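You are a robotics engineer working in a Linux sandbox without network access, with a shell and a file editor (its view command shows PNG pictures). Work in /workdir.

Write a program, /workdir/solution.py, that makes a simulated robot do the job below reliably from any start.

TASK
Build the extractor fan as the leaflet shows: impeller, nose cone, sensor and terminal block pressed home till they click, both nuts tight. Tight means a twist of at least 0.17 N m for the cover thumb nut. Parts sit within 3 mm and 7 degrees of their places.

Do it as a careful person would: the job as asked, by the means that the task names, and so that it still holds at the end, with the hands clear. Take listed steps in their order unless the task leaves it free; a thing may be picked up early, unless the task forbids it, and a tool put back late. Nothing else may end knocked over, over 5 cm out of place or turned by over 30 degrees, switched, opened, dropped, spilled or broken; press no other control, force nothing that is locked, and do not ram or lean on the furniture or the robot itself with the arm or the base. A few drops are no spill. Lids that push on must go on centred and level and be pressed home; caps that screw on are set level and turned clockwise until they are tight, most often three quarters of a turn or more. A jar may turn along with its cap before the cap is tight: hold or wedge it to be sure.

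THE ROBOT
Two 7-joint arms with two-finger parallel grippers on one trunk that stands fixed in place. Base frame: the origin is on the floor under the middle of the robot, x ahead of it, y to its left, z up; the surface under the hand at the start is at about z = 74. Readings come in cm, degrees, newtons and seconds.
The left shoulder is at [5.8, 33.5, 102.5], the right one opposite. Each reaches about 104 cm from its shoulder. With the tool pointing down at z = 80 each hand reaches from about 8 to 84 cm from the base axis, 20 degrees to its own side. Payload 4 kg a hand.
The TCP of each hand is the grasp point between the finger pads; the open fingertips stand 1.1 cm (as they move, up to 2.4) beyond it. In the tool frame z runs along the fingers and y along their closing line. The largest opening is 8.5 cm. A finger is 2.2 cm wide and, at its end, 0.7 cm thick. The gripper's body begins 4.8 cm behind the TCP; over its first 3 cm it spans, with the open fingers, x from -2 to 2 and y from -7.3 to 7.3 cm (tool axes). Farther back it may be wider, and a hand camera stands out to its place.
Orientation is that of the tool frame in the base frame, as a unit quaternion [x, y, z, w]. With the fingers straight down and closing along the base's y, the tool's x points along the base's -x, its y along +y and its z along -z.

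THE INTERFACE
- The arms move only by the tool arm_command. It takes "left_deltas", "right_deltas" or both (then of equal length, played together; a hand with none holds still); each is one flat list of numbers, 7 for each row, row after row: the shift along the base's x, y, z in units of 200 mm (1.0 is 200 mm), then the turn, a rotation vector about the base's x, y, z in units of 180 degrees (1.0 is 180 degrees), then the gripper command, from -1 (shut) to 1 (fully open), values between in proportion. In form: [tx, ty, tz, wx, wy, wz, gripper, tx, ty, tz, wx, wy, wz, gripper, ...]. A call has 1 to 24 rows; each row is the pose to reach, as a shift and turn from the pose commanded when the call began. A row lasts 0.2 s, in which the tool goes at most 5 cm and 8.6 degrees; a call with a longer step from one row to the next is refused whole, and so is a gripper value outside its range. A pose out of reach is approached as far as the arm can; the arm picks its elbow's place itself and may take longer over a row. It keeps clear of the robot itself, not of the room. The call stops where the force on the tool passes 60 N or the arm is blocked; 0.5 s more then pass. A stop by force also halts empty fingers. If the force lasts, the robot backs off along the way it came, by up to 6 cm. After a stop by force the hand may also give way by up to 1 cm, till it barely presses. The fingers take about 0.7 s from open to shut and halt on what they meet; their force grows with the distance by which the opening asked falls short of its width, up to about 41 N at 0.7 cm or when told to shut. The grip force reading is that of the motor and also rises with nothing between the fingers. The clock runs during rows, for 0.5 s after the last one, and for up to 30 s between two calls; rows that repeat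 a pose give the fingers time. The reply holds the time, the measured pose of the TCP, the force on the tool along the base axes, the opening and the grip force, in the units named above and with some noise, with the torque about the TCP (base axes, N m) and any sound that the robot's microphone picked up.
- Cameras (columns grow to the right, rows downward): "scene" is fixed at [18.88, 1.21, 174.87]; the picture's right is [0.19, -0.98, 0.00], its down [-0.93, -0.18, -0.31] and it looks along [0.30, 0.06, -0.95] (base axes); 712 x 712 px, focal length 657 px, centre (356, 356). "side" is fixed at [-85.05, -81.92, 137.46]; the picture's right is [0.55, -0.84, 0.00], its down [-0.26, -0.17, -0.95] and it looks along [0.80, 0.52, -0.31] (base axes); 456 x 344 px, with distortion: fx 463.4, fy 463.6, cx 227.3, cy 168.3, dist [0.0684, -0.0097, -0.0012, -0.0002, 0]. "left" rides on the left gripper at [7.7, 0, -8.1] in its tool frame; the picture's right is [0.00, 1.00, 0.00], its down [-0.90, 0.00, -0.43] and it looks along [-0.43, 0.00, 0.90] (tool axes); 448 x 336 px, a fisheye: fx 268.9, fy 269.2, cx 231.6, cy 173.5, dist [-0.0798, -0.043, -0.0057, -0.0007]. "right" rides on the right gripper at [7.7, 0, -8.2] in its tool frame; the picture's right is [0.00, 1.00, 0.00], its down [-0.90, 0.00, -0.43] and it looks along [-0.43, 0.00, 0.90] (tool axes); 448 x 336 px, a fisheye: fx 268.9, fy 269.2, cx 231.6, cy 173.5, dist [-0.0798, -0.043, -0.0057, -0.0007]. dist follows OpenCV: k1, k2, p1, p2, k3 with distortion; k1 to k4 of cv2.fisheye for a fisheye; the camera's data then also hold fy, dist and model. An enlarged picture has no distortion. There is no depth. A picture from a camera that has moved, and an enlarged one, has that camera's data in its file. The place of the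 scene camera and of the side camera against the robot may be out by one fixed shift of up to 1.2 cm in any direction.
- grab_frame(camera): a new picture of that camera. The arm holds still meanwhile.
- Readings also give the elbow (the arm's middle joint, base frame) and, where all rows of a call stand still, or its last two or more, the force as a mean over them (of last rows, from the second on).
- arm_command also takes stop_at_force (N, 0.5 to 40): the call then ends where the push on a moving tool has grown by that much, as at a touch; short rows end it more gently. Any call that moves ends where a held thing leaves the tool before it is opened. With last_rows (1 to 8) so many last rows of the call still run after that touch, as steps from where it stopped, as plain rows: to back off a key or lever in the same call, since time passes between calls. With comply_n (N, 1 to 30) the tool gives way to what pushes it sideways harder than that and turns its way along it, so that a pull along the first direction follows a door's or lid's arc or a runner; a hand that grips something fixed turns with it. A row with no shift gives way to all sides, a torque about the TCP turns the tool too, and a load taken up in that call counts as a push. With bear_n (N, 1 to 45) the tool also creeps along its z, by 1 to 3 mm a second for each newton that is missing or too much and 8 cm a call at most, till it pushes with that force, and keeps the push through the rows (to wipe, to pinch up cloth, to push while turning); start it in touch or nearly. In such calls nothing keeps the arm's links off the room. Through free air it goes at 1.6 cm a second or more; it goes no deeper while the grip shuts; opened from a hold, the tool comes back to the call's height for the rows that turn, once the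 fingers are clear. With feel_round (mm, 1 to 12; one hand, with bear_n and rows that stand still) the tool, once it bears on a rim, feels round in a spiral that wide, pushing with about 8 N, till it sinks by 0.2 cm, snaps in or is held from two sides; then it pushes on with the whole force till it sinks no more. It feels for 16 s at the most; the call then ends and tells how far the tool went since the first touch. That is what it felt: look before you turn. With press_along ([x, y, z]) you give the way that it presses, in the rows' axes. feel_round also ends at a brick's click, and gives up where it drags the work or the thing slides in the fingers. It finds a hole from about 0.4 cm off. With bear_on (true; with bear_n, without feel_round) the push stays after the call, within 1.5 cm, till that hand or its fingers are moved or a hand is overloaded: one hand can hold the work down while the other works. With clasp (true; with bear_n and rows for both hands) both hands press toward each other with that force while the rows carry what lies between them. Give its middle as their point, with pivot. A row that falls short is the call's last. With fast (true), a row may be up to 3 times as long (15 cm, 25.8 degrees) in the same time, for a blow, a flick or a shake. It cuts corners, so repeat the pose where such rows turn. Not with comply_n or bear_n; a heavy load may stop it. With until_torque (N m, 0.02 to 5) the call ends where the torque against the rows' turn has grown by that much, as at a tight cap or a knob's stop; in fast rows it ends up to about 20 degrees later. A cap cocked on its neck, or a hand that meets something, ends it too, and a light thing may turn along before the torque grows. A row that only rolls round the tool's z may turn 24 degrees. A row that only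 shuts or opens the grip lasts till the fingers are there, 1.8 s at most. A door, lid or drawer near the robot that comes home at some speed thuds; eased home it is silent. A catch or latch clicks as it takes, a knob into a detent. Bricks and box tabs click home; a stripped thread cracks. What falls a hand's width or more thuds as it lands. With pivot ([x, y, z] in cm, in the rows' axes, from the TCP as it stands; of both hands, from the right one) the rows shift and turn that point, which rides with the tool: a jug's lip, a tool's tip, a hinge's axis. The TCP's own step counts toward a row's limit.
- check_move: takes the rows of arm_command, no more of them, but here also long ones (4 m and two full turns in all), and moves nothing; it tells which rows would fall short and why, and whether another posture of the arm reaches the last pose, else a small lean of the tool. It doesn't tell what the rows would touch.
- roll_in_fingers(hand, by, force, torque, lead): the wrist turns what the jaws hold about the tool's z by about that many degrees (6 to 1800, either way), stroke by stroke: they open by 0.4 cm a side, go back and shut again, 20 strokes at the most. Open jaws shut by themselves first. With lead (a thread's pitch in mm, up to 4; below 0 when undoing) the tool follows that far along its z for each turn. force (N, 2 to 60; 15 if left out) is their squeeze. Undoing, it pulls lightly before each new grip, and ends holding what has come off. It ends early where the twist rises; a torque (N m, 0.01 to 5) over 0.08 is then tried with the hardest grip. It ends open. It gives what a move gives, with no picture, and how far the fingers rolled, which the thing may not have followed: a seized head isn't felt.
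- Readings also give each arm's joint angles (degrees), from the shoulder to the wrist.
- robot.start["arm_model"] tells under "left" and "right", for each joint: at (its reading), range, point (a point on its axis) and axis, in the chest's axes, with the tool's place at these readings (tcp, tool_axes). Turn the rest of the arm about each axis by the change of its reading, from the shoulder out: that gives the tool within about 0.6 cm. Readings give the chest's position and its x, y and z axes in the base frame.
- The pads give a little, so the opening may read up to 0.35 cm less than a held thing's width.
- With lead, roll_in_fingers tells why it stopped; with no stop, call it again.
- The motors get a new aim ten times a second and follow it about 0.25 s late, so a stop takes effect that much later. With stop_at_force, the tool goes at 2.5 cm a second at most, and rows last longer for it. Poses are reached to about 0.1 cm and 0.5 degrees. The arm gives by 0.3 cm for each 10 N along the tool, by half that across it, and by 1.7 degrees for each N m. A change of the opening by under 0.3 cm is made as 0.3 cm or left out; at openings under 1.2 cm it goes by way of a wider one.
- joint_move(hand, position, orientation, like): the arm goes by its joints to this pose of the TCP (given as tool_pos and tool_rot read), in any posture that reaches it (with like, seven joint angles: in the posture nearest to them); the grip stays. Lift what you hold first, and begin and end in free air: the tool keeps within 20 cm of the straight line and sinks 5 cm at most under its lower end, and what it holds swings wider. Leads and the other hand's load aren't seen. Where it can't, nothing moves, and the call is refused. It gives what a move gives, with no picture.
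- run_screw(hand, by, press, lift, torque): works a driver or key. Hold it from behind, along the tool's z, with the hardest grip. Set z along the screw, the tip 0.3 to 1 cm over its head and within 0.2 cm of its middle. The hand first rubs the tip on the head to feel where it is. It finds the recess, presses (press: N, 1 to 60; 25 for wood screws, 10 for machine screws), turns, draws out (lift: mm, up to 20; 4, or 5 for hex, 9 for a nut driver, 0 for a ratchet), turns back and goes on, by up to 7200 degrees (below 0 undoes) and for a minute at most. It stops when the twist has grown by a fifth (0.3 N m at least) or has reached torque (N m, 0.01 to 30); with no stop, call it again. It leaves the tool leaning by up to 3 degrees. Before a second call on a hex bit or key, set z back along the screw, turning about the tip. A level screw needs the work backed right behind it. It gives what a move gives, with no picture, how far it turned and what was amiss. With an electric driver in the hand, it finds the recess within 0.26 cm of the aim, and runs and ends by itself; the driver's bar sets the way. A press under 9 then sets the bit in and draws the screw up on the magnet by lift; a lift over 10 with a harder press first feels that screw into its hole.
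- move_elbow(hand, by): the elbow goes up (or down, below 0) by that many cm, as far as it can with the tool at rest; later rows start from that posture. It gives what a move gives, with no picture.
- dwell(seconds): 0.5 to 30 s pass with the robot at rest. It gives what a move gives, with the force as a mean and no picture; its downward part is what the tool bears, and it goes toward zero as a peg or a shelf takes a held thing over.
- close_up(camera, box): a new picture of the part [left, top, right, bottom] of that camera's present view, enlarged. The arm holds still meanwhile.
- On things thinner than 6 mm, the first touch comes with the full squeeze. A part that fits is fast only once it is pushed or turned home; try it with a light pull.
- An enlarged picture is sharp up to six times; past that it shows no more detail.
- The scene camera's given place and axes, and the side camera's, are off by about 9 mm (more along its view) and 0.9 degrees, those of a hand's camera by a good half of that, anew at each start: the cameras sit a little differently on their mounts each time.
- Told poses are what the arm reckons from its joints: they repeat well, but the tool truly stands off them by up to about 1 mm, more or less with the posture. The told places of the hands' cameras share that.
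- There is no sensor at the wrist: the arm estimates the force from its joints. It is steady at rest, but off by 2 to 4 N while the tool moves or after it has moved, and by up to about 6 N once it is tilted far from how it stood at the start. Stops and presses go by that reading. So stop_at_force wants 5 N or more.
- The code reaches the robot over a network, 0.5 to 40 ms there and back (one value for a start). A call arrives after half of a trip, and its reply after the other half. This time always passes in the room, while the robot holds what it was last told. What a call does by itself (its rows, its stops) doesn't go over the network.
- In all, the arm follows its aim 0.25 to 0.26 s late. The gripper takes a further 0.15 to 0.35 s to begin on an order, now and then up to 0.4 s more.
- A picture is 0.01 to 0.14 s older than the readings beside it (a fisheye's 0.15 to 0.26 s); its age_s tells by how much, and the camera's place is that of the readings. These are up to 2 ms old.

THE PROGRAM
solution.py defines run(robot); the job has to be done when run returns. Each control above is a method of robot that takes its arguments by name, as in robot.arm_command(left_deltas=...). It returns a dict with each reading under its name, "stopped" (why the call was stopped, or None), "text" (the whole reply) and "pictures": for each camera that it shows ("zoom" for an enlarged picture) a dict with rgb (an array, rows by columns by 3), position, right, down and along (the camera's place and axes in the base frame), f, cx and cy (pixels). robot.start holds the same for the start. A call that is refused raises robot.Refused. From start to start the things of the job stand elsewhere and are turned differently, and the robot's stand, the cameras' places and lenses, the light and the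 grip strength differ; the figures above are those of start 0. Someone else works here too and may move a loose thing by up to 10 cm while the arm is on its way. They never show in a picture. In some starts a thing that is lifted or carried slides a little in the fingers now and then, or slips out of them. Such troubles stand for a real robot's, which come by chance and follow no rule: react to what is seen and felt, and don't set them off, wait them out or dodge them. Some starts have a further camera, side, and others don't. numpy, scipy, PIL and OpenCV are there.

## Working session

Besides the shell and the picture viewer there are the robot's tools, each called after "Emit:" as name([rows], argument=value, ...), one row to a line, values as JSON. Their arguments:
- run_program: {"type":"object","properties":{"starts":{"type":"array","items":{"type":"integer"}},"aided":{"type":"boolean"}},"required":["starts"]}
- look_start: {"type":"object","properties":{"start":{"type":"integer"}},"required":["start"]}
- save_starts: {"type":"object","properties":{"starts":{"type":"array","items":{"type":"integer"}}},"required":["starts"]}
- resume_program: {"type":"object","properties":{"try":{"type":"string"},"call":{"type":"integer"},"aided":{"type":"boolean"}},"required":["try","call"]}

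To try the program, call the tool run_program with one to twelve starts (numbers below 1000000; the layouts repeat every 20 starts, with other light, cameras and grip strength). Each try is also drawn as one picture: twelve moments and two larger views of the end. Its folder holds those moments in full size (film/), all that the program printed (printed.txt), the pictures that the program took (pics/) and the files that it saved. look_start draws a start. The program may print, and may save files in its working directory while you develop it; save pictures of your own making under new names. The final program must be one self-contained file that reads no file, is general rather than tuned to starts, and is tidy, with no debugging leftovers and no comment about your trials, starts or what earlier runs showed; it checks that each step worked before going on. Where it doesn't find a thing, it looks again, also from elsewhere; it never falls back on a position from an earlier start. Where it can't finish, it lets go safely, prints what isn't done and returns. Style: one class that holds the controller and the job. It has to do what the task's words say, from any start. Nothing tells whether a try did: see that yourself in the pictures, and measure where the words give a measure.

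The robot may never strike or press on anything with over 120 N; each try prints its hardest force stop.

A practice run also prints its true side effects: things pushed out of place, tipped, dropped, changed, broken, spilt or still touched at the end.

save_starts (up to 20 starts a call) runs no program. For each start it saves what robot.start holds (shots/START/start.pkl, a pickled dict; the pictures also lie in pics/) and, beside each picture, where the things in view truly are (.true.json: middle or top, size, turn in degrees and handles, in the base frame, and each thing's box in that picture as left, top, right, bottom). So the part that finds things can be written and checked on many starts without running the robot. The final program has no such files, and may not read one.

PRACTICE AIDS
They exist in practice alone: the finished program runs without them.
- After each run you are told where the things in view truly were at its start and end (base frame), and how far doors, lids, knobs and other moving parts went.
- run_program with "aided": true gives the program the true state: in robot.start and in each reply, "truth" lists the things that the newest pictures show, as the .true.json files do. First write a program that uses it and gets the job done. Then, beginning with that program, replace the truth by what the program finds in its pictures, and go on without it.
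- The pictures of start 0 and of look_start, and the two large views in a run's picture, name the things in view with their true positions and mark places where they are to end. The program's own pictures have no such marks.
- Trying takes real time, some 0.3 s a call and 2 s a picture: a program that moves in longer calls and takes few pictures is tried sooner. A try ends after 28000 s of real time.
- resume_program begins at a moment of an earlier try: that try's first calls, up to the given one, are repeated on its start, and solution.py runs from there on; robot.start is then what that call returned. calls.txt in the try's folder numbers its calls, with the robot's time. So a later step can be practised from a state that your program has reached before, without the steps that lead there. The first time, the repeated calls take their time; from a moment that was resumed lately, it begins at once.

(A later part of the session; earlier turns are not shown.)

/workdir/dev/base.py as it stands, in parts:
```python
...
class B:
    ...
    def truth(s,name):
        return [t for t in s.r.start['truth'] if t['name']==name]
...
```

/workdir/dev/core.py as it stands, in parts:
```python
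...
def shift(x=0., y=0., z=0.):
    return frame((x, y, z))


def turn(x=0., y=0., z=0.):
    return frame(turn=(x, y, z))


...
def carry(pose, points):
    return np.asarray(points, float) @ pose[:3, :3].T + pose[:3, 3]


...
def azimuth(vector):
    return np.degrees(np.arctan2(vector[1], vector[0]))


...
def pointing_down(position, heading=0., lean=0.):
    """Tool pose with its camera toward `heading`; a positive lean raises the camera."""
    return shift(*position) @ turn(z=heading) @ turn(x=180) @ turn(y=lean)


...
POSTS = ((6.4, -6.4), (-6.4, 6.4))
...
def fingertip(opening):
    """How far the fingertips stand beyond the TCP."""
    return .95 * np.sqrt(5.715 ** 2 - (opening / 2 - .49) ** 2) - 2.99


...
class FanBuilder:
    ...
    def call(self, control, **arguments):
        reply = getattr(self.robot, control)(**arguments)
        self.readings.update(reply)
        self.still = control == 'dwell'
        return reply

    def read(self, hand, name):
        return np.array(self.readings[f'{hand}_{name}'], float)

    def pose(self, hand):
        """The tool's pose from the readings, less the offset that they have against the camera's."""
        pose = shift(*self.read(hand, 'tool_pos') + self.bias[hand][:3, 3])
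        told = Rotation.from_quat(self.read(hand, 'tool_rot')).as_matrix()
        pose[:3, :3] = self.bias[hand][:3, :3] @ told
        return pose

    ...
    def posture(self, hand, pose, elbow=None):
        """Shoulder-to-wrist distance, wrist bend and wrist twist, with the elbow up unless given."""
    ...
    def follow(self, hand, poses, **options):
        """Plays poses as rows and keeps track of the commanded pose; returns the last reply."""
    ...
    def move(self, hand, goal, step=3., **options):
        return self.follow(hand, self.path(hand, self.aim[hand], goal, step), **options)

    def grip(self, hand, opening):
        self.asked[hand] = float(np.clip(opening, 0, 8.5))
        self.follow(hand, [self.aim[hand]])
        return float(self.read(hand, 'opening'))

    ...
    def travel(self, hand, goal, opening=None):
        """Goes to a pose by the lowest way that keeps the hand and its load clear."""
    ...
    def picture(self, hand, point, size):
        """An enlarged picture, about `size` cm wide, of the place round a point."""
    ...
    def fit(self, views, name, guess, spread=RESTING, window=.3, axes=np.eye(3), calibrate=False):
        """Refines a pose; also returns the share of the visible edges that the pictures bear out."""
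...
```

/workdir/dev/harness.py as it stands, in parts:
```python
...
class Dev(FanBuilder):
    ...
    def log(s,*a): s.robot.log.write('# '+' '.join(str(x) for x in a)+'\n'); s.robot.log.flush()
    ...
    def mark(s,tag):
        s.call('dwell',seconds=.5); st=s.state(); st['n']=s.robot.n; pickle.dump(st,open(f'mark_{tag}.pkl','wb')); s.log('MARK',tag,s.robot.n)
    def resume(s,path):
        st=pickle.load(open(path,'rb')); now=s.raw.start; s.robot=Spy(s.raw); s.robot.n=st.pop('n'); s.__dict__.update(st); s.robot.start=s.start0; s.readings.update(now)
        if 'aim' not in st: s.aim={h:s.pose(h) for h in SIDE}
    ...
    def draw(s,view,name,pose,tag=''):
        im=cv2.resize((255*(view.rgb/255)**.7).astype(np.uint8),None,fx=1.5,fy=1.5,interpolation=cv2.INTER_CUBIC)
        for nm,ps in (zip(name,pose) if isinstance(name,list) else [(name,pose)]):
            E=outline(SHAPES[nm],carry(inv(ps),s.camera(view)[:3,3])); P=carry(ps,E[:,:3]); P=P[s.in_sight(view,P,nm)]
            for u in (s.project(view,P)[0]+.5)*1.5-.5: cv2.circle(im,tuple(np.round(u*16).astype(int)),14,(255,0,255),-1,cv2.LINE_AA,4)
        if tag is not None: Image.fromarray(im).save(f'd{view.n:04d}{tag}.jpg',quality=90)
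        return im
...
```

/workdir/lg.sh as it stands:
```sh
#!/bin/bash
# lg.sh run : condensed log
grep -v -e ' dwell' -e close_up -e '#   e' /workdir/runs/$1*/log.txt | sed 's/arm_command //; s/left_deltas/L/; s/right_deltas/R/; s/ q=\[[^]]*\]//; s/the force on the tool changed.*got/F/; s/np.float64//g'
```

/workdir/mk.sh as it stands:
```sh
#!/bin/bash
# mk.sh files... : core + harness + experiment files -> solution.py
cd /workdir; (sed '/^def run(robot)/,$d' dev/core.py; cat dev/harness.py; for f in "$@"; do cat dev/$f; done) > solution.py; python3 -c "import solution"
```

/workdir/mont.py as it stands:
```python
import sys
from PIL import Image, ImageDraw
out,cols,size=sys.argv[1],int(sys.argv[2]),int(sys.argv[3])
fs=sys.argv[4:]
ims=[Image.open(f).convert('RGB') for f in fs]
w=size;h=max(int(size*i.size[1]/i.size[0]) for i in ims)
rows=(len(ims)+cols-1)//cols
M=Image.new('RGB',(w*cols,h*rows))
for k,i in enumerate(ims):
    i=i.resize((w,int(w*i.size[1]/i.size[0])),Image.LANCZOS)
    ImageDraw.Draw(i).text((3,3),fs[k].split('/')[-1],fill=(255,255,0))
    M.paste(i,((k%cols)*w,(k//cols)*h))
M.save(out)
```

```bash
cd /workdir && cat runs/012_start0/log.txt | cut -c1-400; tail -5 runs/012_start0/calls.txt; cat > dev/x5.py <<'EOF'

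def run(robot):
    s=Dev(robot); s.resume('/workdir/runs/012_start0/mark_end.pkl'); h='right'; name='first nut'; L=s.held[h]; s.held[h]=None
    def rep(tag):
        v=s.picture(h,carry(s.pose(h),(0,0,2.3)),6); c=s.robot.truth['fan cover']
        s.log(tag,'T',s.read(h,'ft_torque'),'F',s.read(h,'ft_force'),'hd',round(azimuth(s.pose(h)[:,0]),1),[(t['centre'],t['yaw'],t['foot_top_z']) for t in s.robot.truth['nuts']][-1],c['centre'],c['yaw'])
    s.aim[h]=s.pose(h); s.grip(h,5); s.move(h,shift(z=3)@s.aim[h])
    v=s.picture(h,s.aim[h][:3,3]-(0,0,7),13); q,sh=s.fit([v],'cover',s.where['cover'],(.5,.5,.02,.05,.05,2),.5); s.draw(v,'cover',q); s.where['cover']=q
    P=q@shift(*POSTS[0],6.7); s.log('cover',sh,q[:3,3],P[:3,3])
    v=s.picture(h,P[:3,3]+(0,0,1),5); n,sh=s.fit([v],name,P,(.02,.02,.5,.1,.1,1)); s.draw(v,name,n); s.log('nut',sh,n[:3,3]-P[:3,3])
    T=pointing_down(P[:3,3]+(0,0,1.1+fingertip(2.5)),0); s.move(h,shift(z=3)@T); s.move(h,T,.5,stop_at_force=8); rep('open'); s.grip(h,0); rep('shut')
    for k in range(24):
        s.follow(h,[s.aim[h]@turn(z=1.5)]); rep(k)
    s.grip(h,4); rep('open')
    s.mark('end')
EOF
./mk.sh xlib.py x5.py
```

```text
347 roll_in_fingers {'hand': 'right', 'by': 720, 'force': 15, 'torque': 0.22, 'lead': 1.0} t=697.8 pos=[36.93, -7.68, 85.15] F=[-0.3, 2.1, 1.5] T=[-0.47, -0.09, -0.13] w=3.63 g=0.0 q=[50.8, 26.8, 19.1, 114.5, -18.5, 39.4, -58.5] || fingers rolled: 283.0 strokes: 5 stopped: the twist at the wrist rose to the torque asked for
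# [36.974 -7.783 85.085] -38.81139913668941
348 dwell {'seconds': 0.5}
349 close_up {'camera': 'right', 'box': [168, 160, 292, 285]}
# [([33.4, -16.5, 75.5], -1.0, [74.4, 76.6]), ([36.9, -7.5, 82.4], -84.0, [81.3, 83.5])] {'name': 'fan cover', 'centre': [41.6, 0.3, 78.7], 'size': [17.0, 17.0, 8.4], 'yaw': -75.0, 'tilt': 0, 'foot_top_z': [74.5, 82.9]}
350 dwell {'seconds': 0.5}
# MARK end 350
346 657.4 s dwell
347 697.8 s roll_in_fingers
348 698.8 s dwell
349 698.8 s close_up
350 699.9 s dwell
```

View /workdir/runs/003_start1/leaf.png

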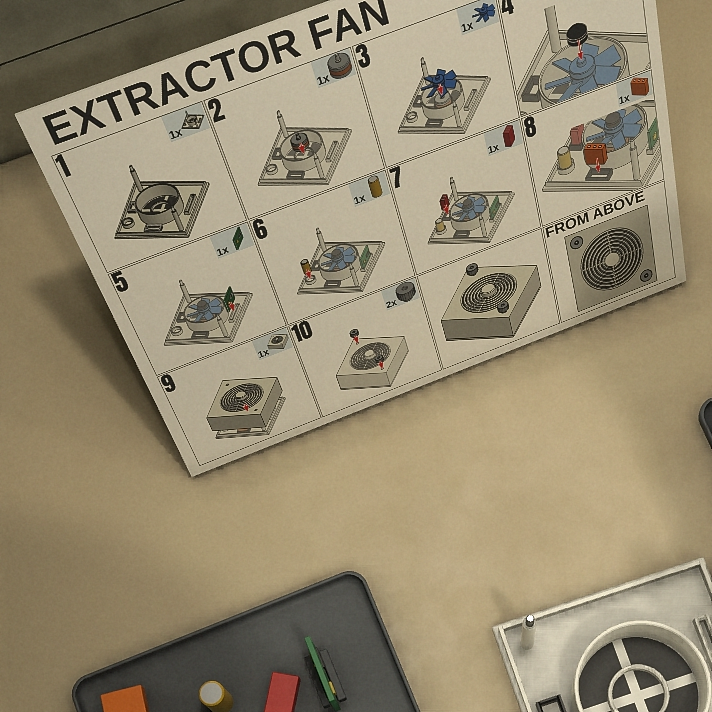

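Emit:
resume_program(try="012_start0", call=350, aided=true)

```text
start 0: the program ran to its end; ended at 758 s after 88 calls; force stops 0; side effects: none; picture: runs/013_start0/film.png
truly, at the start (base frame, cm): fan back plate middle [41.8, 0.3, 78.1], turned -76.0 degrees; fan motor middle [35.1, 22.1, 76.3], turned -88.0 degrees; timer board middle [52.1, 22.7, 76.5], turned -88.0 degrees; capacitor middle [53.3, 26.5, 76.3], turned 18.0 degrees; fan cover middle [48.4, -25.7, 78.6], turned 172.0 degrees; impeller middle [34.6, 32.9, 75.7], turned -161.0 degrees; nose cone middle [41.4, 24.6, 75.1], turned 37.0 degrees; humidity sensor middle [43.0, 37.3, 75.0], turned -102.0 degrees; terminal block middle [50.0, 31.3, 75.0], turned 28.0 degrees; cover thumb nut middle [33.4, -16.5, 75.5], turned -1.0 degrees; cover thumb nut middle [31.8, -30.0, 75.5], turned -60.0 degrees; fan parts tray middle [44.4, 28.5, 74.7], turned -88.0 degrees; fan leaflet middle [78.0, 11.9, 87.3], turned -104.0 degrees; fan cover tray middle [44.3, -26.1, 74.6], turned -101.0 degrees
truly, at the end (base frame, cm): fan back plate middle [42.3, -0.2, 78.1], turned -82.0 degrees; fan cover middle [42.4, -0.2, 78.7], turned -82.0 degrees; cover thumb nut middle [33.4, -16.5, 75.5], turned -1.0 degrees; cover thumb nut middle [36.9, -7.4, 82.4], turned -108.0 degrees; fan cover tray middle [44.3, -26.1, 74.6], turned -101.0 degrees; fan parts tray middle [44.4, 28.5, 74.7], turned -88.0 degrees; fan leaflet middle [78.0, 11.9, 87.3], turned -104.0 degrees
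```

```bash
cd /workdir && grep '^# ' runs/013_start0/log.txt | grep -v '#   e' | cut -c1-260; grep -i -e heard -e crack runs/013_start0/log.txt | cut -c1-100; python3 mont.py v.png 3 420 runs/003_start1/l[3-8].png
```

```text
# cover 0.8783783783783784 [41.661  0.222 74.474] [37.039 -7.557 81.177]
# nut 0.6619718309859155 [-0.04  -0.037  0.022]
# open T [-0.12 -0.22 -0.01] F [-1.7  0.4  0.9] hd 0.0 ([36.9, -7.5, 82.4], -84.0, [81.3, 83.5]) [41.6, 0.3, 78.7] -75.0
# shut T [-0.39 -0.14 -0.26] F [-1.4  1.8  3.4] hd -0.1 ([36.9, -7.5, 82.4], -84.0, [81.3, 83.5]) [41.5, 0.3, 78.7] -76.0
# 0 T [-0.33 -0.1  -0.02] F [-1.2  1.9  1.3] hd -0.9 ([36.9, -7.5, 82.4], -85.0, [81.3, 83.5]) [41.5, 0.3, 78.7] -76.0
# 1 T [-0.18  0.02  0.01] F [0.4 0.4 0.5] hd -2.7 ([36.9, -7.5, 82.4], -85.0, [81.3, 83.5]) [41.5, 0.3, 78.7] -76.0
# 2 T [-0.18 -0.13 -0.08] F [-1.1  0.2  1.2] hd -4.0 ([36.9, -7.5, 82.4], -85.0, [81.3, 83.5]) [41.5, 0.3, 78.7] -76.0
# 3 T [-0.17 -0.22  0.  ] F [-1.1  0.9  0.5] hd -5.6 ([36.9, -7.5, 82.4], -86.0, [81.3, 83.5]) [41.5, 0.3, 78.7] -76.0
# 4 T [ 0.05 -0.13  0.01] F [-2.  -0.8  2.5] hd -6.9 ([36.9, -7.5, 82.4], -86.0, [81.3, 83.5]) [41.5, 0.3, 78.7] -76.0
# 5 T [-0.18 -0.09 -0.02] F [-1.2  1.6  0.9] hd -8.7 ([36.9, -7.5, 82.4], -86.0, [81.3, 83.5]) [41.5, 0.3, 78.7] -76.0
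# 6 T [-0.04 -0.32 -0.02] F [-1.7  1.  -1.4] hd -10.1 ([36.9, -7.5, 82.4], -87.0, [81.3, 83.5]) [41.5, 0.3, 78.7] -76.0
# 7 T [-0.44 -0.21  0.04] F [-3.8  0.9 -0.2] hd -11.4 ([36.9, -7.5, 82.4], -87.0, [81.3, 83.5]) [41.5, 0.3, 78.7] -76.0
# 8 T [-0.45 -0.16 -0.25] F [-2.6  1.5  2. ] hd -13.2 ([36.9, -7.4, 82.4], -89.0, [81.3, 83.5]) [41.6, 0.3, 78.7] -76.0
# 9 T [-0.09 -0.23 -0.12] F [-2.3  0.6  1.5] hd -14.6 ([36.8, -7.4, 82.4], -90.0, [81.3, 83.5]) [41.6, 0.3, 78.7] -76.0
# 10 T [-0.38 -0.01 -0.03] F [-3.1  0.1  0.8] hd -15.9 ([36.8, -7.4, 82.4], -91.0, [81.3, 83.5]) [41.6, 0.3, 78.7] -76.0
# 11 T [ 0.07 -0.25  0.12] F [-2.5  0.8 -1.4] hd -17.7 ([36.8, -7.4, 82.4], -92.0, [81.3, 83.5]) [41.6, 0.3, 78.7] -77.0
# 12 T [-0.29 -0.16  0.3 ] F [-1.9  1.1 -1.6] hd -19.0 ([36.9, -7.4, 82.4], -93.0, [81.3, 83.5]) [41.7, 0.3, 78.7] -77.0
# 13 T [-0.28 -0.09  0.14] F [-2.1  0.   1.1] hd -20.5 ([36.8, -7.5, 82.4], -95.0, [81.3, 83.5]) [41.7, 0.2, 78.7] -77.0
# 14 T [-0.17 -0.08 -0.02] F [-3.3 -1.3  1.9] hd -21.9 ([36.9, -7.5, 82.4], -96.0, [81.3, 83.5]) [41.7, 0.2, 78.7] -77.0
# 15 T [-0.11 -0.05  0.05] F [-1.5  1.   0. ] hd -23.4 ([36.9, -7.4, 82.4], -97.0, [81.3, 83.5]) [41.8, 0.3, 78.7] -78.0
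# 16 T [-0.17 -0.21 -0.05] F [-1.9  0.1 -0.1] hd -25.1 ([36.8, -7.4, 82.4], -98.0, [81.3, 83.5]) [41.8, 0.2, 78.7] -78.0
# 17 T [-0.27 -0.24  0.26] F [-3.9  1.6 -0.3] hd -26.4 ([36.8, -7.4, 82.4], -100.0, [81.3, 83.5]) [41.9, 0.1, 78.7] -79.0
# 18 T [-0.31  0.13  0.06] F [-1.8  0.5  1.6] hd -28.0 ([36.8, -7.4, 82.4], -101.0, [81.3, 83.5]) [42.0, 0.1, 78.7] -79.0
# 19 T [ 0.1  -0.4   0.16] F [-4.1 -0.8  0.4] hd -29.4 ([36.9, -7.4, 82.4], -102.0, [81.3, 83.5]) [42.1, 0.1, 78.7] -80.0
# 20 T [ 0.19 -0.17  0.14] F [-0.7 -0.2 -0.5] hd -31.0 ([36.9, -7.4, 82.4], -103.0, [81.3, 83.5]) [42.1, 0.0, 78.7] -80.0
# 21 T [-0.22 -0.1   0.07] F [-2.5 -0.3  0.2] hd -32.5 ([36.8, -7.4, 82.4], -105.0, [81.3, 83.5]) [42.2, -0.1, 78.7] -81.0
# 22 T [-0.07 -0.42  0.24] F [-3.3  0.  -0.4] hd -33.8 ([36.9, -7.4, 82.4], -106.0, [81.3, 83.5]) [42.3, -0.1, 78.7] -82.0
# 23 T [ 0.08 -0.45 -0.01] F [-3.  -0.2  0.3] hd -35.6 ([36.8, -7.4, 82.4], -108.0, [81.3, 83.5]) [42.4, -0.2, 78.7] -82.0
# open T [-0.16 -0.25 -0.12] F [-0.6  0.9  0.3] hd -35.6 ([36.9, -7.4, 82.4], -108.0, [81.3, 83.5]) [42.4, -0.2, 78.7] -82.0
# MARK end 438
```

View /workdir/v.png

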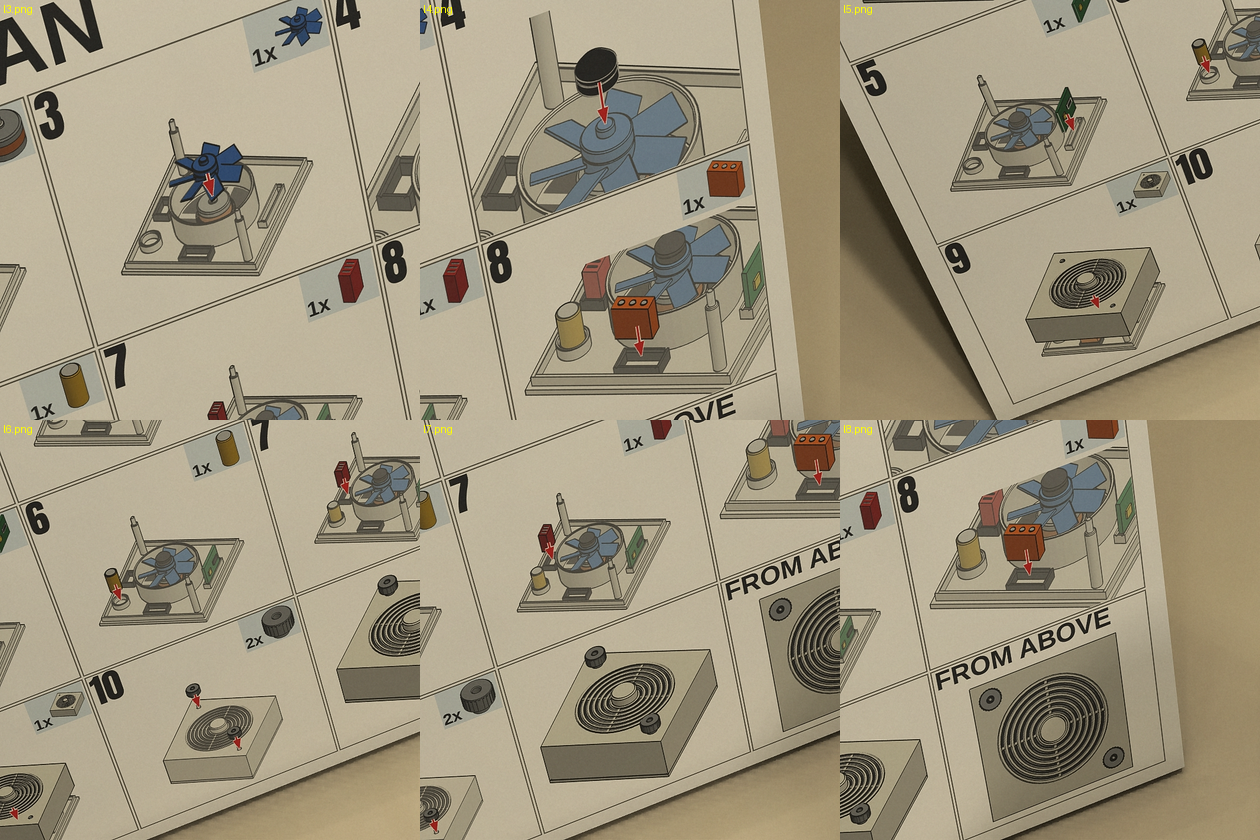

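```bash
cd /workdir
cat > dev/x5.py <<'EOF'

def run(robot):
    s=Dev(robot); s.resume('/workdir/runs/012_start0/mark_end.pkl'); h='right'; name='first nut'; L=s.held[h]; s.held[h]=None
    def rep(tag):
        v=s.picture(h,carry(s.pose(h),(0,0,2.3)),6); c=s.robot.truth['fan cover']
        s.log(tag,'hd',round(azimuth(s.pose(h)[:,0]),1),[(t['centre'],t['yaw'],t['foot_top_z']) for t in s.robot.truth['nuts']][-1],c['centre'],c['yaw'],'LF',s.read('left','ft_force'))
    s.aim[h]=s.pose(h); s.grip(h,5); s.move(h,shift(z=3)@s.aim[h])
    v=s.picture(h,s.aim[h][:3,3]-(0,0,7),13); q,sh=s.fit([v],'cover',s.where['cover'],(.5,.5,.02,.05,.05,2),.5); s.draw(v,'cover',q); s.where['cover']=q
    P=q@shift(*POSTS[0],6.7); s.log('cover',sh,q[:3,3],P[:3,3])
    spot=carry(q,(-4,4,6.8)); H=pointing_down(spot,azimuth(spot-P[:3,3]),-25)@shift(z=-fingertip(0)); s.log('hold',s.posture('left',H))
    s.travel('left',shift(z=2)@H,0); s.move('left',shift(z=-.5)@H,.3,stop_at_force=6)
    r=s.follow('left',[s.aim['left']]*6,bear_n=15,bear_on=True,press_along=[0,0,-1]); print(r['text'][-600:])
    T=pointing_down(P[:3,3]+(0,0,1.1+fingertip(2.5)),30); s.move(h,shift(z=3)@T); s.move(h,T,.5,stop_at_force=8); rep('open'); s.mark('held')
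    for k in range(16):
        s.grip(h,0); a=s.read(h,'ft_torque')[2]
        r=s.follow(h,[s.aim[h]@turn(z=3*j) for j in range(1,6)]); b=s.read(h,'ft_torque')[2]
        s.call('dwell',seconds=.5); b2=s.read(h,'ft_torque')[2]
        s.grip(h,3.4); c=s.read(h,'ft_torque')[2]; rep(f'{k} shut {a} turned {b} {b2} open {c} twist {b-c:.2f} {r.get("heard")}')
        if k%4==3: s.move(h,T)
    s.mark('end')
EOF
./mk.sh xlib.py x5.py
```

```text
(no output)
```

Emit:
resume_program(try="012_start0", call=350, aided=true)

```text
start 0: the program ran to its end; ended at 826 s after 113 calls; force stops 0; side effects: fan cover is still touched; picture: runs/014_start0/film.png
truly, at the start (base frame, cm): fan back plate middle [41.8, 0.3, 78.1], turned -76.0 degrees; fan motor middle [35.1, 22.1, 76.3], turned -88.0 degrees; timer board middle [52.1, 22.7, 76.5], turned -88.0 degrees; capacitor middle [53.3, 26.5, 76.3], turned 18.0 degrees; fan cover middle [48.4, -25.7, 78.6], turned 172.0 degrees; impeller middle [34.6, 32.9, 75.7], turned -161.0 degrees; nose cone middle [41.4, 24.6, 75.1], turned 37.0 degrees; humidity sensor middle [43.0, 37.3, 75.0], turned -102.0 degrees; terminal block middle [50.0, 31.3, 75.0], turned 28.0 degrees; cover thumb nut middle [33.4, -16.5, 75.5], turned -1.0 degrees; cover thumb nut middle [31.8, -30.0, 75.5], turned -60.0 degrees; fan parts tray middle [44.4, 28.5, 74.7], turned -88.0 degrees; fan leaflet middle [78.0, 11.9, 87.3], turned -104.0 degrees; fan cover tray middle [44.3, -26.1, 74.6], turned -101.0 degrees
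truly, at the end (base frame, cm): fan back plate middle [41.6, 0.3, 78.1], turned -77.0 degrees; fan cover middle [41.7, 0.3, 78.7], turned -77.0 degrees; cover thumb nut middle [33.4, -16.5, 75.5], turned -1.0 degrees; cover thumb nut middle [36.9, -7.4, 82.4], turned -113.0 degrees; fan cover tray middle [44.3, -26.1, 74.6], turned -101.0 degrees; fan parts tray middle [44.4, 28.5, 74.7], turned -88.0 degrees; fan leaflet middle [78.0, 11.9, 87.3], turned -104.0 degrees
les: [20.7, 39.8, 2.9, 97.2, -33.6, 54.0, -54.9]
left_elbow: [31.39, 23.99, 134.79]
right_tool_pos: [36.89, -7.68, 88.15]
right_tool_rot: [0.942, -0.333, -0.012, -0.031]
right_ft_force: [-0.9, -0.7, -0.7]
right_mean force: [-0.87, -0.75, -0.66]
right_ft_torque: [0.05, -0.03, -0.13]
right_opening: 5.04
right_gripper_force: 0.0
right_joint angles: [52.2, 23.5, 20.5, 112.4, -16.1, 44.5, -60.9]
right_elbow: [16.9, -19.9, 140.99]
left joints allow a turn about the tool's z of: [310.0, -140.0]
chest position: [-0.05, 0.0, 102.48]
chest axes: [[1.0, 0.0, 0.0003], [0.0, 1.0, 0.0], [-0.0003, 0.0, 1.0]]
```

```bash
cd /workdir && R=$(ls -d runs/* | tail -1); grep '^# ' $R/log.txt | grep -v '#   e' | cut -c1-260; grep -i -e heard -e crack -e stopped $R/log.txt | cut -c1-300
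```

```text
# cover 0.874439461883408 [41.632  0.195 74.474] [37.007 -7.582 81.177]
# hold (np.float64(49.609876455642365), np.float64(48.321841185366296), np.float64(70.70570856598391))
# open hd 30.0 ([37.0, -7.6, 82.4], -84.0, [81.3, 83.5]) [41.6, 0.3, 78.7] -76.0 LF [-3.3  5.3 15.3]
# MARK held 362
# 0 shut -0.05 turned 0.22 0.18 open -0.11 twist 0.33 None hd 14.8 ([37.0, -7.5, 82.4], -90.0, [81.3, 83.5]) [41.6, 0.3, 78.7] -76.0 LF [-3.   4.2 15.1]
# 1 shut 0.04 turned 0.55 0.49 open 0.05 twist 0.50 None hd -0.1 ([37.0, -7.5, 82.4], -102.0, [81.3, 83.5]) [41.6, 0.3, 78.7] -76.0 LF [-2.7  4.  14.9]
# 2 shut 0.07 turned 0.47 0.38 open 0.04 twist 0.43 None hd -14.6 ([37.0, -7.5, 82.4], -109.0, [81.3, 83.5]) [41.6, 0.3, 78.7] -76.0 LF [-1.4  4.4 14.7]
# 3 shut -0.01 turned 0.06 -0.23 open -0.1 twist 0.16 None hd -30.2 ([37.0, -7.5, 82.4], -110.0, [81.3, 83.5]) [41.7, 0.3, 78.7] -76.0 LF [-1.   4.2 14.7]
# 4 shut -0.12 turned 0.33 0.31 open -0.02 twist 0.35 None hd 14.9 ([36.9, -7.5, 82.4], -111.0, [81.3, 83.5]) [41.7, 0.3, 78.7] -76.0 LF [-0.7  4.  14.6]
# 5 shut 0.16 turned 0.07 0.05 open 0.0 twist 0.07 None hd -0.1 ([36.9, -7.5, 82.4], -111.0, [81.3, 83.5]) [41.7, 0.3, 78.7] -76.0 LF [-0.7  4.  14.5]
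# 6 shut 0.17 turned 0.32 0.04 open -0.05 twist 0.37 None hd -15.2 ([36.9, -7.5, 82.4], -112.0, [81.3, 83.5]) [41.7, 0.3, 78.7] -76.0 LF [-0.5  3.9 14.4]
# 7 shut -0.18 turned 0.16 -0.03 open 0.05 twist 0.11 None hd -30.2 ([36.9, -7.5, 82.4], -112.0, [81.3, 83.5]) [41.7, 0.3, 78.7] -76.0 LF [-0.3  4.1 14.4]
# 8 shut 0.0 turned 0.58 0.48 open 0.03 twist 0.55 None hd 14.9 ([36.9, -7.5, 82.4], -112.0, [81.3, 83.5]) [41.7, 0.3, 78.7] -76.0 LF [-0.2  4.  14.3]
# 9 shut 0.04 turned 0.1 0.1 open -0.12 twist 0.22 None hd 0.0 ([36.9, -7.5, 82.4], -112.0, [81.3, 83.5]) [41.7, 0.3, 78.7] -77.0 LF [-0.1  3.8 14.3]
# 10 shut -0.14 turned 0.42 0.27 open -0.01 twist 0.43 None hd -15.0 ([36.9, -7.5, 82.4], -112.0, [81.3, 83.5]) [41.7, 0.3, 78.7] -77.0 LF [ 0.   3.9 14.2]
# 11 shut -0.05 turned 0.12 0.02 open 0.01 twist 0.11 None hd -30.1 ([36.9, -7.4, 82.4], -113.0, [81.3, 83.5]) [41.7, 0.3, 78.7] -77.0 LF [ 0.1  3.9 14. ]
# 12 shut -0.1 turned 0.36 0.35 open -0.08 twist 0.44 None hd 14.5 ([36.9, -7.4, 82.4], -113.0, [81.3, 83.5]) [41.7, 0.3, 78.7] -77.0 LF [ 0.2  3.8 14.1]
# 13 shut -0.05 turned 0.19 0.16 open -0.05 twist 0.24 None hd -0.2 ([36.9, -7.4, 82.4], -113.0, [81.3, 83.5]) [41.7, 0.3, 78.7] -77.0 LF [ 0.3  3.8 14. ]
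# 14 shut -0.04 turned 0.46 0.14 open -0.13 twist 0.59 None hd -15.2 ([36.9, -7.4, 82.4], -113.0, [81.3, 83.5]) [41.7, 0.3, 78.7] -77.0 LF [ 0.5  3.8 13.9]
# 15 shut -0.2 turned 0.27 0.18 open 0.07 twist 0.20 None hd -30.1 ([36.9, -7.4, 82.4], -113.0, [81.3, 83.5]) [41.7, 0.3, 78.7] -77.0 LF [ 0.4  3.7 13.9]
# MARK end 463
356 arm_command {'left_deltas': 11, 'stop_at_force': 6} t=709.8 pos=[45.0, 5.82, 83.94] F=[-0.8, 3.2, 0.6] T=[-0.31, -0.03, 0.16] w=0.0 g=31.1 q=[20.8, 39.7, 3.0, 97.1, -33.5, 54.1, -55.1] || stopped in row 9 (left hand): the force on the tool changed by as much as was asked; the commanded pose now 
```

```bash
cd /workdir
cat > dev/x5.py <<'EOF'

def run(robot):
    s=Dev(robot); s.resume('/workdir/runs/011_start0/mark_end.pkl'); h='right'; name='first nut'; L=s.held[h]; s.held[h]=None; s.keep=False
    def rep(tag):
        v=s.picture(h,carry(s.pose(h),(0,0,2.3)),6); c=s.robot.truth['fan cover']
        s.log(tag,'rest',s.read(h,'ft_torque')[2],'hd',round(azimuth(s.pose(h)[:,0]),1),[(t['centre'],t['yaw']) for t in s.robot.truth['nuts']][-1],c['yaw'],'w',s.read(h,'opening'))
    s.aim[h]=s.pose(h); s.grip(h,5); s.move(h,shift(z=3)@s.aim[h])
    v=s.picture(h,s.aim[h][:3,3]-(0,0,7),13); q,sh=s.fit([v],'cover',s.where['cover'],(.5,.5,.02,.05,.05,2),.5); s.where['cover']=q
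    P=q@shift(*POSTS[0],6.7); s.log('cover',sh,q[:3,3],P[:3,3])
    spot=carry(q,(-4,4,6.8)); H=pointing_down(spot,azimuth(spot-P[:3,3]),-25)@shift(z=-fingertip(0))
    s.travel('left',shift(z=2)@H,0); s.move('left',shift(z=-.5)@H,.3,stop_at_force=6)
    r=s.follow('left',[s.aim['left']]*6,bear_n=15,bear_on=True,press_along=[0,0,-1])
    T=pointing_down(P[:3,3]+(0,0,1.15+fingertip(2.5)),110); s.move(h,shift(z=3)@T); s.move(h,T,.5,stop_at_force=8); rep('open'); s.mark('held')
    s.grip(h,0); rep('shut')
    for k in range(4):
        r=s.follow(h,[s.aim[h]@turn(z=10*j) for j in range(1,6)]); rep(f'turn {s.read(h,"ft_torque")[2]}')
    s.grip(h,3.4); s.move(h,T); s.grip(h,0); rep('shut')
    r=s.follow(h,[s.aim[h]@turn(z=10*j) for j in range(1,6)]); rep(f'turn {s.read(h,"ft_torque")[2]}')
    for k in range(28):
        r=s.follow(h,[s.aim[h]@turn(z=2*j) for j in range(1,3)]); rep(f'{k} turn {s.read(h,"ft_torque")[2]} {r.get("heard")}')
    s.grip(h,3.4); rep('open')
EOF
./mk.sh xlib.py x5.py
```

```text
(no output)
```

Emit:
resume_program(try="011_start0", call=346, aided=true)

```text
start 0: the program ran to its end; ended at 769 s after 124 calls; force stops 0; side effects: fan cover is still touched; picture: runs/015_start0/film.png
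truly, at the start (base frame, cm): fan back plate middle [41.8, 0.3, 78.1], turned -76.0 degrees; fan motor middle [35.1, 22.1, 76.3], turned -88.0 degrees; timer board middle [52.1, 22.7, 76.5], turned -88.0 degrees; capacitor middle [53.3, 26.5, 76.3], turned 18.0 degrees; fan cover middle [48.4, -25.7, 78.6], turned 172.0 degrees; impeller middle [34.6, 32.9, 75.7], turned -161.0 degrees; nose cone middle [41.4, 24.6, 75.1], turned 37.0 degrees; humidity sensor middle [43.0, 37.3, 75.0], turned -102.0 degrees; terminal block middle [50.0, 31.3, 75.0], turned 28.0 degrees; cover thumb nut middle [33.4, -16.5, 75.5], turned -1.0 degrees; cover thumb nut middle [31.8, -30.0, 75.5], turned -60.0 degrees; fan parts tray middle [44.4, 28.5, 74.7], turned -88.0 degrees; fan leaflet middle [78.0, 11.9, 87.3], turned -104.0 degrees; fan cover tray middle [44.3, -26.1, 74.6], turned -101.0 degrees
truly, at the end (base frame, cm): fan back plate middle [41.3, 0.8, 78.1], turned -81.0 degrees; fan cover middle [41.4, 0.8, 78.7], turned -81.0 degrees; cover thumb nut middle [33.4, -16.5, 75.5], turned -1.0 degrees; cover thumb nut middle [36.0, -6.6, 82.4], turned -81.0 degrees; fan cover tray middle [44.3, -26.1, 74.6], turned -101.0 degrees; fan parts tray middle [44.4, 28.5, 74.7], turned -88.0 degrees; fan leaflet middle [78.0, 11.9, 87.3], turned -104.0 degrees
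```

```bash
cd /workdir && R=$(ls -d runs/* | tail -1); grep '^# ' $R/log.txt | grep -v '#   e' | cut -c1-200; grep -i -e heard -e crack  $R/log.txt | cut -c1-300
```

```text
# cover 0.8038147138964578 [41.705  0.26  74.467] [36.954 -7.443 81.168]
# open rest -0.01 hd 109.9 ([37.0, -7.5, 82.5], -137.0) -76.0 w 5.04
# MARK held 359
# shut rest -0.01 hd 109.9 ([37.0, -7.5, 82.5], -137.0) -76.0 w 2.49
# turn 0.01 rest 0.0 hd 59.8 ([37.0, -7.5, 82.5], 173.0) -76.0 w 2.49
# turn 0.03 rest 0.0 hd 9.6 ([36.9, -7.5, 82.4], 123.0) -76.0 w 2.49
# turn -0.16 rest -0.18 hd -40.3 ([36.9, -7.5, 82.4], 73.0) -76.0 w 2.49
# turn -0.2 rest -0.19 hd -90.4 ([36.9, -7.4, 82.4], 22.0) -76.0 w 2.49
# shut rest 0.07 hd 110.2 ([36.9, -7.4, 82.4], 22.0) -76.0 w 2.49
# turn -0.1 rest -0.11 hd 59.7 ([36.9, -7.4, 82.4], -28.0) -76.0 w 2.49
# 0 turn 0.0 None rest -0.03 hd 55.8 ([36.9, -7.4, 82.4], -32.0) -76.0 w 2.49
# 1 turn -0.06 None rest -0.08 hd 52.0 ([36.9, -7.4, 82.4], -36.0) -77.0 w 2.49
# 2 turn -0.11 None rest -0.14 hd 47.9 ([36.8, -7.4, 82.4], -40.0) -77.0 w 2.49
# 3 turn -0.05 None rest -0.06 hd 44.0 ([36.8, -7.4, 82.4], -44.0) -77.0 w 2.49
# 4 turn -0.02 None rest -0.05 hd 39.9 ([36.8, -7.4, 82.4], -48.0) -77.0 w 2.49
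# 5 turn -0.02 None rest -0.01 hd 36.4 ([36.7, -7.4, 82.4], -52.0) -77.0 w 2.49
# 6 turn -0.01 None rest 0.0 hd 32.4 ([36.7, -7.3, 82.4], -56.0) -77.0 w 2.49
# 7 turn -0.08 None rest -0.08 hd 28.4 ([36.7, -7.3, 82.4], -60.0) -77.0 w 2.49
# 8 turn -0.11 None rest -0.13 hd 24.4 ([36.6, -7.3, 82.4], -64.0) -77.0 w 2.49
# 9 turn -0.03 None rest -0.06 hd 20.3 ([36.6, -7.3, 82.4], -68.0) -77.0 w 2.49
# 10 turn 0.06 None rest 0.0 hd 16.3 ([36.6, -7.3, 82.4], -72.0) -77.0 w 2.49
# 11 turn 0.11 None rest 0.05 hd 12.4 ([36.6, -7.3, 82.4], -76.0) -78.0 w 2.49
# 12 turn 0.27 None rest 0.26 hd 8.6 ([36.6, -7.2, 82.5], -76.0) -78.0 w 2.49
# 13 turn 0.1 None rest 0.12 hd 4.5 ([36.6, -7.2, 82.5], -76.0) -78.0 w 2.44
# 14 turn 0.28 None rest 0.24 hd 0.5 ([36.5, -7.2, 82.4], -76.0) -78.0 w 2.44
# 15 turn 0.32 None rest 0.27 hd -3.2 ([36.5, -7.2, 82.5], -78.0) -78.0 w 2.4
# 16 turn 0.37 None rest 0.36 hd -7.0 ([36.5, -7.1, 82.5], -79.0) -79.0 w 2.44
# 17 turn 0.38 None rest 0.32 hd -10.9 ([36.4, -7.1, 82.5], -79.0) -79.0 w 2.49
# 18 turn 0.23 None rest 0.21 hd -15.3 ([36.4, -7.0, 82.4], -79.0) -79.0 w 2.49
# 19 turn 0.11 None rest 0.06 hd -19.4 ([36.3, -7.0, 82.4], -79.0) -79.0 w 2.49
# 20 turn 0.27 None rest 0.25 hd -23.2 ([36.3, -7.0, 82.4], -79.0) -79.0 w 2.49
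# 21 turn 0.28 None rest 0.3 hd -27.3 ([36.2, -6.9, 82.4], -80.0) -80.0 w 2.49
# 22 turn 0.14 None rest 0.1 hd -31.6 ([36.2, -6.9, 82.4], -80.0) -80.0 w 2.44
# 23 turn 0.23 None rest 0.07 hd -35.1 ([36.1, -6.8, 82.4], -80.0) -80.0 w 2.4
# 24 turn 0.41 None rest 0.34 hd -38.9 ([36.1, -6.7, 82.4], -81.0) -81.0 w 2.44
# 25 turn 0.4 None rest 0.37 hd -42.8 ([36.0, -6.6, 82.5], -81.0) -81.0 w 2.49
# 26 turn 0.35 None rest 0.29 hd -46.9 ([36.0, -6.6, 82.4], -81.0) -81.0 w 2.49
# 27 turn 0.29 None rest 0.27 hd -51.6 ([36.0, -6.5, 82.4], -81.0) -81.0 w 2.49
# open rest -0.02 hd -51.6 ([36.0, -6.6, 82.4], -81.0) -81.0 w 3.43
```

```bash
cd /workdir && ./lg.sh 015 | grep -v '^#' | cut -c1-200 | tail -48; ./lg.sh 014 | grep -v '^#' | cut -c1-160 | sed -n '10,60p' | awk 'NR%4==0'
```

```text
347 {'R': 1} t=658.5 pos=[36.91, -7.63, 85.15] F=[-2.9, 1.8, 0.9] T=[-0.3, -0.38, -0.07] w=5.04 g=0.1
348 {'R': 2} t=659.4 pos=[36.89, -7.6, 88.1] F=[-0.6, 1.3, -0.9] T=[-0.24, 0.0, -0.15] w=5.04 g=0.0
351 {'L': 19} t=664.9 pos=[45.25, 5.78, 85.36] F=[-0.6, 2.6, -0.7] T=[-0.43, -0.12, 0.1] w=0.0 g=30.1
352 {'L': 11, 'stop_at_force': 6} t=667.2 pos=[45.17, 5.85, 83.91] F=[-0.1, 3.4, 0.5] T=[-0.45, 0.01, 0.11] w=0.0 g=30.0 || stopped in row 9 (left hand): F
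353 {'L': 6, 'bear_n': 15, 'bear_on': True, 'press_along': [0, 0, -1]} t=668.9 pos=[45.19, 5.83, 83.9] F=[-3.2, 5.6, 15.5] T=[-0.36, 0.08, 0.11] w=0.0 g=30.9
354 {'R': 24} t=674.2 pos=[36.87, -7.44, 87.78] F=[-1.0, 0.8, 1.3] T=[-0.11, -0.12, -0.12] w=5.04 g=0.0
355 {'R': 8} t=676.4 pos=[36.86, -7.31, 87.78] F=[-1.1, 0.5, 0.1] T=[-0.08, -0.03, -0.06] w=5.04 g=0.1
356 {'R': 8, 'stop_at_force': 8} t=678.5 pos=[36.92, -7.31, 84.72] F=[-2.1, 1.6, 1.6] T=[-0.28, -0.26, 0.0] w=5.04 g=0.2
360 {'R': 1} t=682.4 pos=[36.93, -7.3, 84.74] F=[0.1, 2.6, 0.6] T=[-0.32, -0.33, 0.0] w=2.49 g=40.3
363 {'R': 5} t=685.0 pos=[37.1, -7.32, 84.74] F=[4.8, 0.7, -0.8] T=[0.05, 0.0, 0.01] w=2.49 g=40.9
366 {'R': 5} t=687.6 pos=[37.16, -7.46, 84.72] F=[3.6, -1.2, 0.1] T=[-0.45, -0.26, 0.03] w=2.49 g=40.6
369 {'R': 5} t=690.2 pos=[37.07, -7.63, 84.72] F=[3.9, -2.5, 0.7] T=[-0.58, 0.02, -0.16] w=2.49 g=41.2
372 {'R': 5} t=693.0 pos=[36.89, -7.66, 84.68] F=[0.8, -5.0, -0.5] T=[-0.15, 0.17, -0.2] w=2.49 g=41.0
375 {'R': 1} t=695.6 pos=[36.85, -7.65, 84.7] F=[-1.4, 0.1, -1.2] T=[0.04, -0.15, -0.15] w=3.43 g=0.1
376 {'R': 24} t=700.9 pos=[36.89, -7.21, 84.76] F=[-1.1, 0.9, -0.1] T=[-0.15, -0.14, -0.08] w=3.43 g=0.1
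377 {'R': 8} t=703.0 pos=[36.88, -7.22, 84.8] F=[-1.4, 1.2, -2.4] T=[-0.28, -0.25, 0.04] w=3.43 g=0.1
378 {'R': 1} t=704.2 pos=[36.86, -7.22, 84.69] F=[-1.2, 1.2, -1.3] T=[-0.18, -0.22, 0.07] w=2.49 g=40.6
381 {'R': 5} t=706.8 pos=[37.06, -7.25, 84.68] F=[1.9, -0.3, 0.2] T=[-0.04, -0.12, -0.1] w=2.49 g=40.5
384 {'R': 2} t=708.8 pos=[37.06, -7.25, 84.68] F=[2.5, 0.0, -0.2] T=[-0.01, 0.01, 0.0] w=2.49 g=40.9
387 {'R': 2} t=710.8 pos=[37.04, -7.25, 84.68] F=[1.5, 1.1, -1.2] T=[-0.07, -0.36, -0.06] w=2.49 g=40.5
390 {'R': 2} t=712.8 pos=[37.03, -7.26, 84.68] F=[2.6, 0.1, -1.8] T=[-0.3, -0.19, -0.11] w=2.49 g=40.8
393 {'R': 2} t=714.7 pos=[37.02, -7.26, 84.68] F=[4.1, 1.0, 0.6] T=[-0.39, 0.17, -0.05] w=2.49 g=40.9
396 {'R': 2} t=716.7 pos=[36.95, -7.26, 84.67] F=[1.0, -1.6, -0.1] T=[0.11, -0.09, -0.02] w=2.49 g=40.8
399 {'R': 2} t=719.5 pos=[36.93, -7.27, 84.67] F=[0.0, 1.7, 0.3] T=[-0.35, -0.15, -0.02] w=2.49 g=40.9
402 {'R': 2} t=721.5 pos=[36.88, -7.21, 84.67] F=[-0.7, -0.7, 0.1] T=[-0.22, -0.1, -0.01] w=2.49 g=40.6
405 {'R': 2} t=724.2 pos=[36.89, -7.23, 84.67] F=[0.0, 1.5, -1.6] T=[-0.36, -0.2, -0.08] w=2.49 g=41.0
408 {'R': 2} t=726.2 pos=[36.87, -7.21, 84.71] F=[-0.2, 2.8, -0.8] T=[-0.52, -0.17, -0.11] w=2.49 g=40.0
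411 {'R': 2} t=728.2 pos=[36.87, -7.23, 84.69] F=[-1.3, 0.3, -1.6] T=[0.0, -0.39, -0.03] w=2.49 g=40.7
414 {'R': 2} t=730.2 pos=[36.87, -7.24, 84.7] F=[0.4, 1.7, -1.7] T=[-0.22, -0.01, 0.06] w=2.49 g=40.6
417 {'R': 2} t=732.1 pos=[36.83, -7.21, 84.72] F=[-1.0, 0.3, -1.3] T=[0.25, -0.05, 0.11] w=2.49 g=40.6
420 {'R': 2} t=734.1 pos=[36.88, -7.22, 84.74] F=[-0.9, -0.5, -0.3] T=[0.17, 0.11, 0.27] w=2.49 g=41.0
423 {'R': 2} t=736.3 pos=[36.84, -7.18, 84.78] F=[-1.7, 1.5, -0.5] T=[-0.13, -0.25, 0.1] w=2.44 g=40.7
426 {'R': 2} t=738.3 pos=[36.83, -7.21, 84.73] F=[-0.3, -0.2, -0.6] T=[0.04, -0.12, 0.28] w=2.44 g=40.4
429 {'R': 2} t=740.3 pos=[36.84, -7.19, 84.78] F=[-1.6, 1.5, -1.2] T=[-0.24, -0.26, 0.32] w=2.4 g=40.9
432 {'R': 2} t=742.3 pos=[36.86, -7.18, 84.79] F=[-1.0, -0.6, -0.6] T=[-0.14, 0.12, 0.37] w=2.44 g=40.7
435 {'R': 2} t=744.2 pos=[36.86, -7.13, 84.83] F=[-4.0, 2.1, 0.6] T=[-0.13, -0.21, 0.38] w=2.49 g=41.0
438 {'R': 2} t=746.2 pos=[36.85, -7.18, 84.78] F=[-0.1, 1.3, 0.0] T=[-0.1, -0.05, 0.23] w=2.49 g=40.8
441 {'R': 2} t=748.2 pos=[36.82, -7.2, 84.76] F=[-2.5, -0.6, -0.2] T=[-0.07, -0.3, 0.11] w=2.49 g=41.0
444 {'R': 2} t=750.2 pos=[36.84, -7.2, 84.79] F=[-4.4, -0.2, -0.4] T=[-0.16, -0.44, 0.27] w=2.49 g=40.7
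447 {'R': 2} t=752.2 pos=[36.84, -7.23, 84.8] F=[-3.2, 0.6, 0.4] T=[-0.17, -0.52, 0.28] w=2.49 g=40.3
450 {'R': 2} t=754.2 pos=[36.86, -7.28, 84.76] F=[-2.9, -2.5, 0.3] T=[-0.09, -0.41, 0.14] w=2.44 g=40.9
453 {'R': 2} t=756.2 pos=[36.76, -7.26, 84.77] F=[-2.6, -0.8, 0.6] T=[-0.38, -0.18, 0.23] w=2.4 g=40.6
456 {'R': 2} t=758.2 pos=[36.76, -7.27, 84.81] F=[-4.1, -2.3, -0.7] T=[-0.12, -0.29, 0.41] w=2.44 g=41.1
459 {'R': 2} t=760.2 pos=[36.71, -7.28, 84.78] F=[-4.9, -3.5, 0.7] T=[0.0, -0.34, 0.4] w=2.49 g=40.9
462 {'R': 2} t=762.2 pos=[36.7, -7.33, 84.78] F=[-4.4, -2.2, -0.2] T=[-0.3, -0.14, 0.35] w=2.49 g=40.4
465 {'R': 2} t=764.2 pos=[36.69, -7.43, 84.75] F=[-6.3, -4.4, 0.3] T=[-0.12, -0.19, 0.29] w=2.49 g=41.0
468 {'R': 1} t=768.0 pos=[36.67, -7.43, 84.56] F=[-1.7, 0.1, -1.5] T=[-0.23, -0.21, 0.09] w=3.43 g=0.1
372 {'R': 1} t=729.5 pos=[36.95, -7.55, 84.75] F=[-1.1, 1.8, 1.3] T=[-0.28, -0.23, 0.05] w=3.43 g=0.2
381 {'R': 1} t=738.2 pos=[36.89, -7.52, 84.75] F=[-1.2, -1.2, -1.6] T=[0.3, -0.27, -0.01] w=2.49 g=40.9
388 {'R': 1} t=746.6 pos=[36.98, -7.52, 84.71] F=[-1.3, -0.8, 0.3] T=[-0.28, -0.42, -0.12] w=2.44 g=40.5
395 {'R': 5} t=753.8 pos=[37.06, -7.52, 84.73] F=[-1.3, -2.5, -0.3] T=[-0.04, -0.37, 0.07] w=2.49 g=40.9
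403 {'R': 1} t=762.0 pos=[37.0, -7.45, 84.68] F=[-1.1, 1.0, 0.2] T=[-0.02, -0.07, -0.05] w=3.43 g=0.1
412 {'R': 10} t=771.6 pos=[37.02, -7.43, 84.68] F=[-1.4, 0.4, -0.1] T=[-0.23, -0.19, -0.02] w=3.43 g=0.0
419 {'R': 1} t=778.8 pos=[36.99, -7.46, 84.72] F=[-1.6, 0.4, -0.4] T=[-0.25, -0.23, 0.04] w=2.49 g=40.7
426 {'R': 5} t=786.2 pos=[37.0, -7.51, 84.74] F=[-1.5, 0.4, 0.0] T=[-0.18, 0.03, 0.42] w=2.49 g=40.7
434 {'R': 1} t=794.4 pos=[37.02, -7.47, 84.7] F=[-0.6, 0.0, 0.6] T=[-0.03, -0.01, 0.01] w=3.43 g=0.0
441 {'R': 1} t=803.0 pos=[36.96, -7.45, 84.74] F=[-0.1, 0.3, -0.1] T=[-0.04, 0.01, -0.08] w=3.43 g=0.0
450 {'R': 1} t=811.3 pos=[36.98, -7.45, 84.74] F=[-0.1, 0.4, -1.4] T=[-0.18, 0.03, -0.04] w=2.49 g=40.8
457 {'R': 5} t=818.7 pos=[36.96, -7.49, 84.68] F=[-1.4, 0.4, 1.0] T=[-0.07, -0.18, 0.27] w=2.49 g=40.7
```

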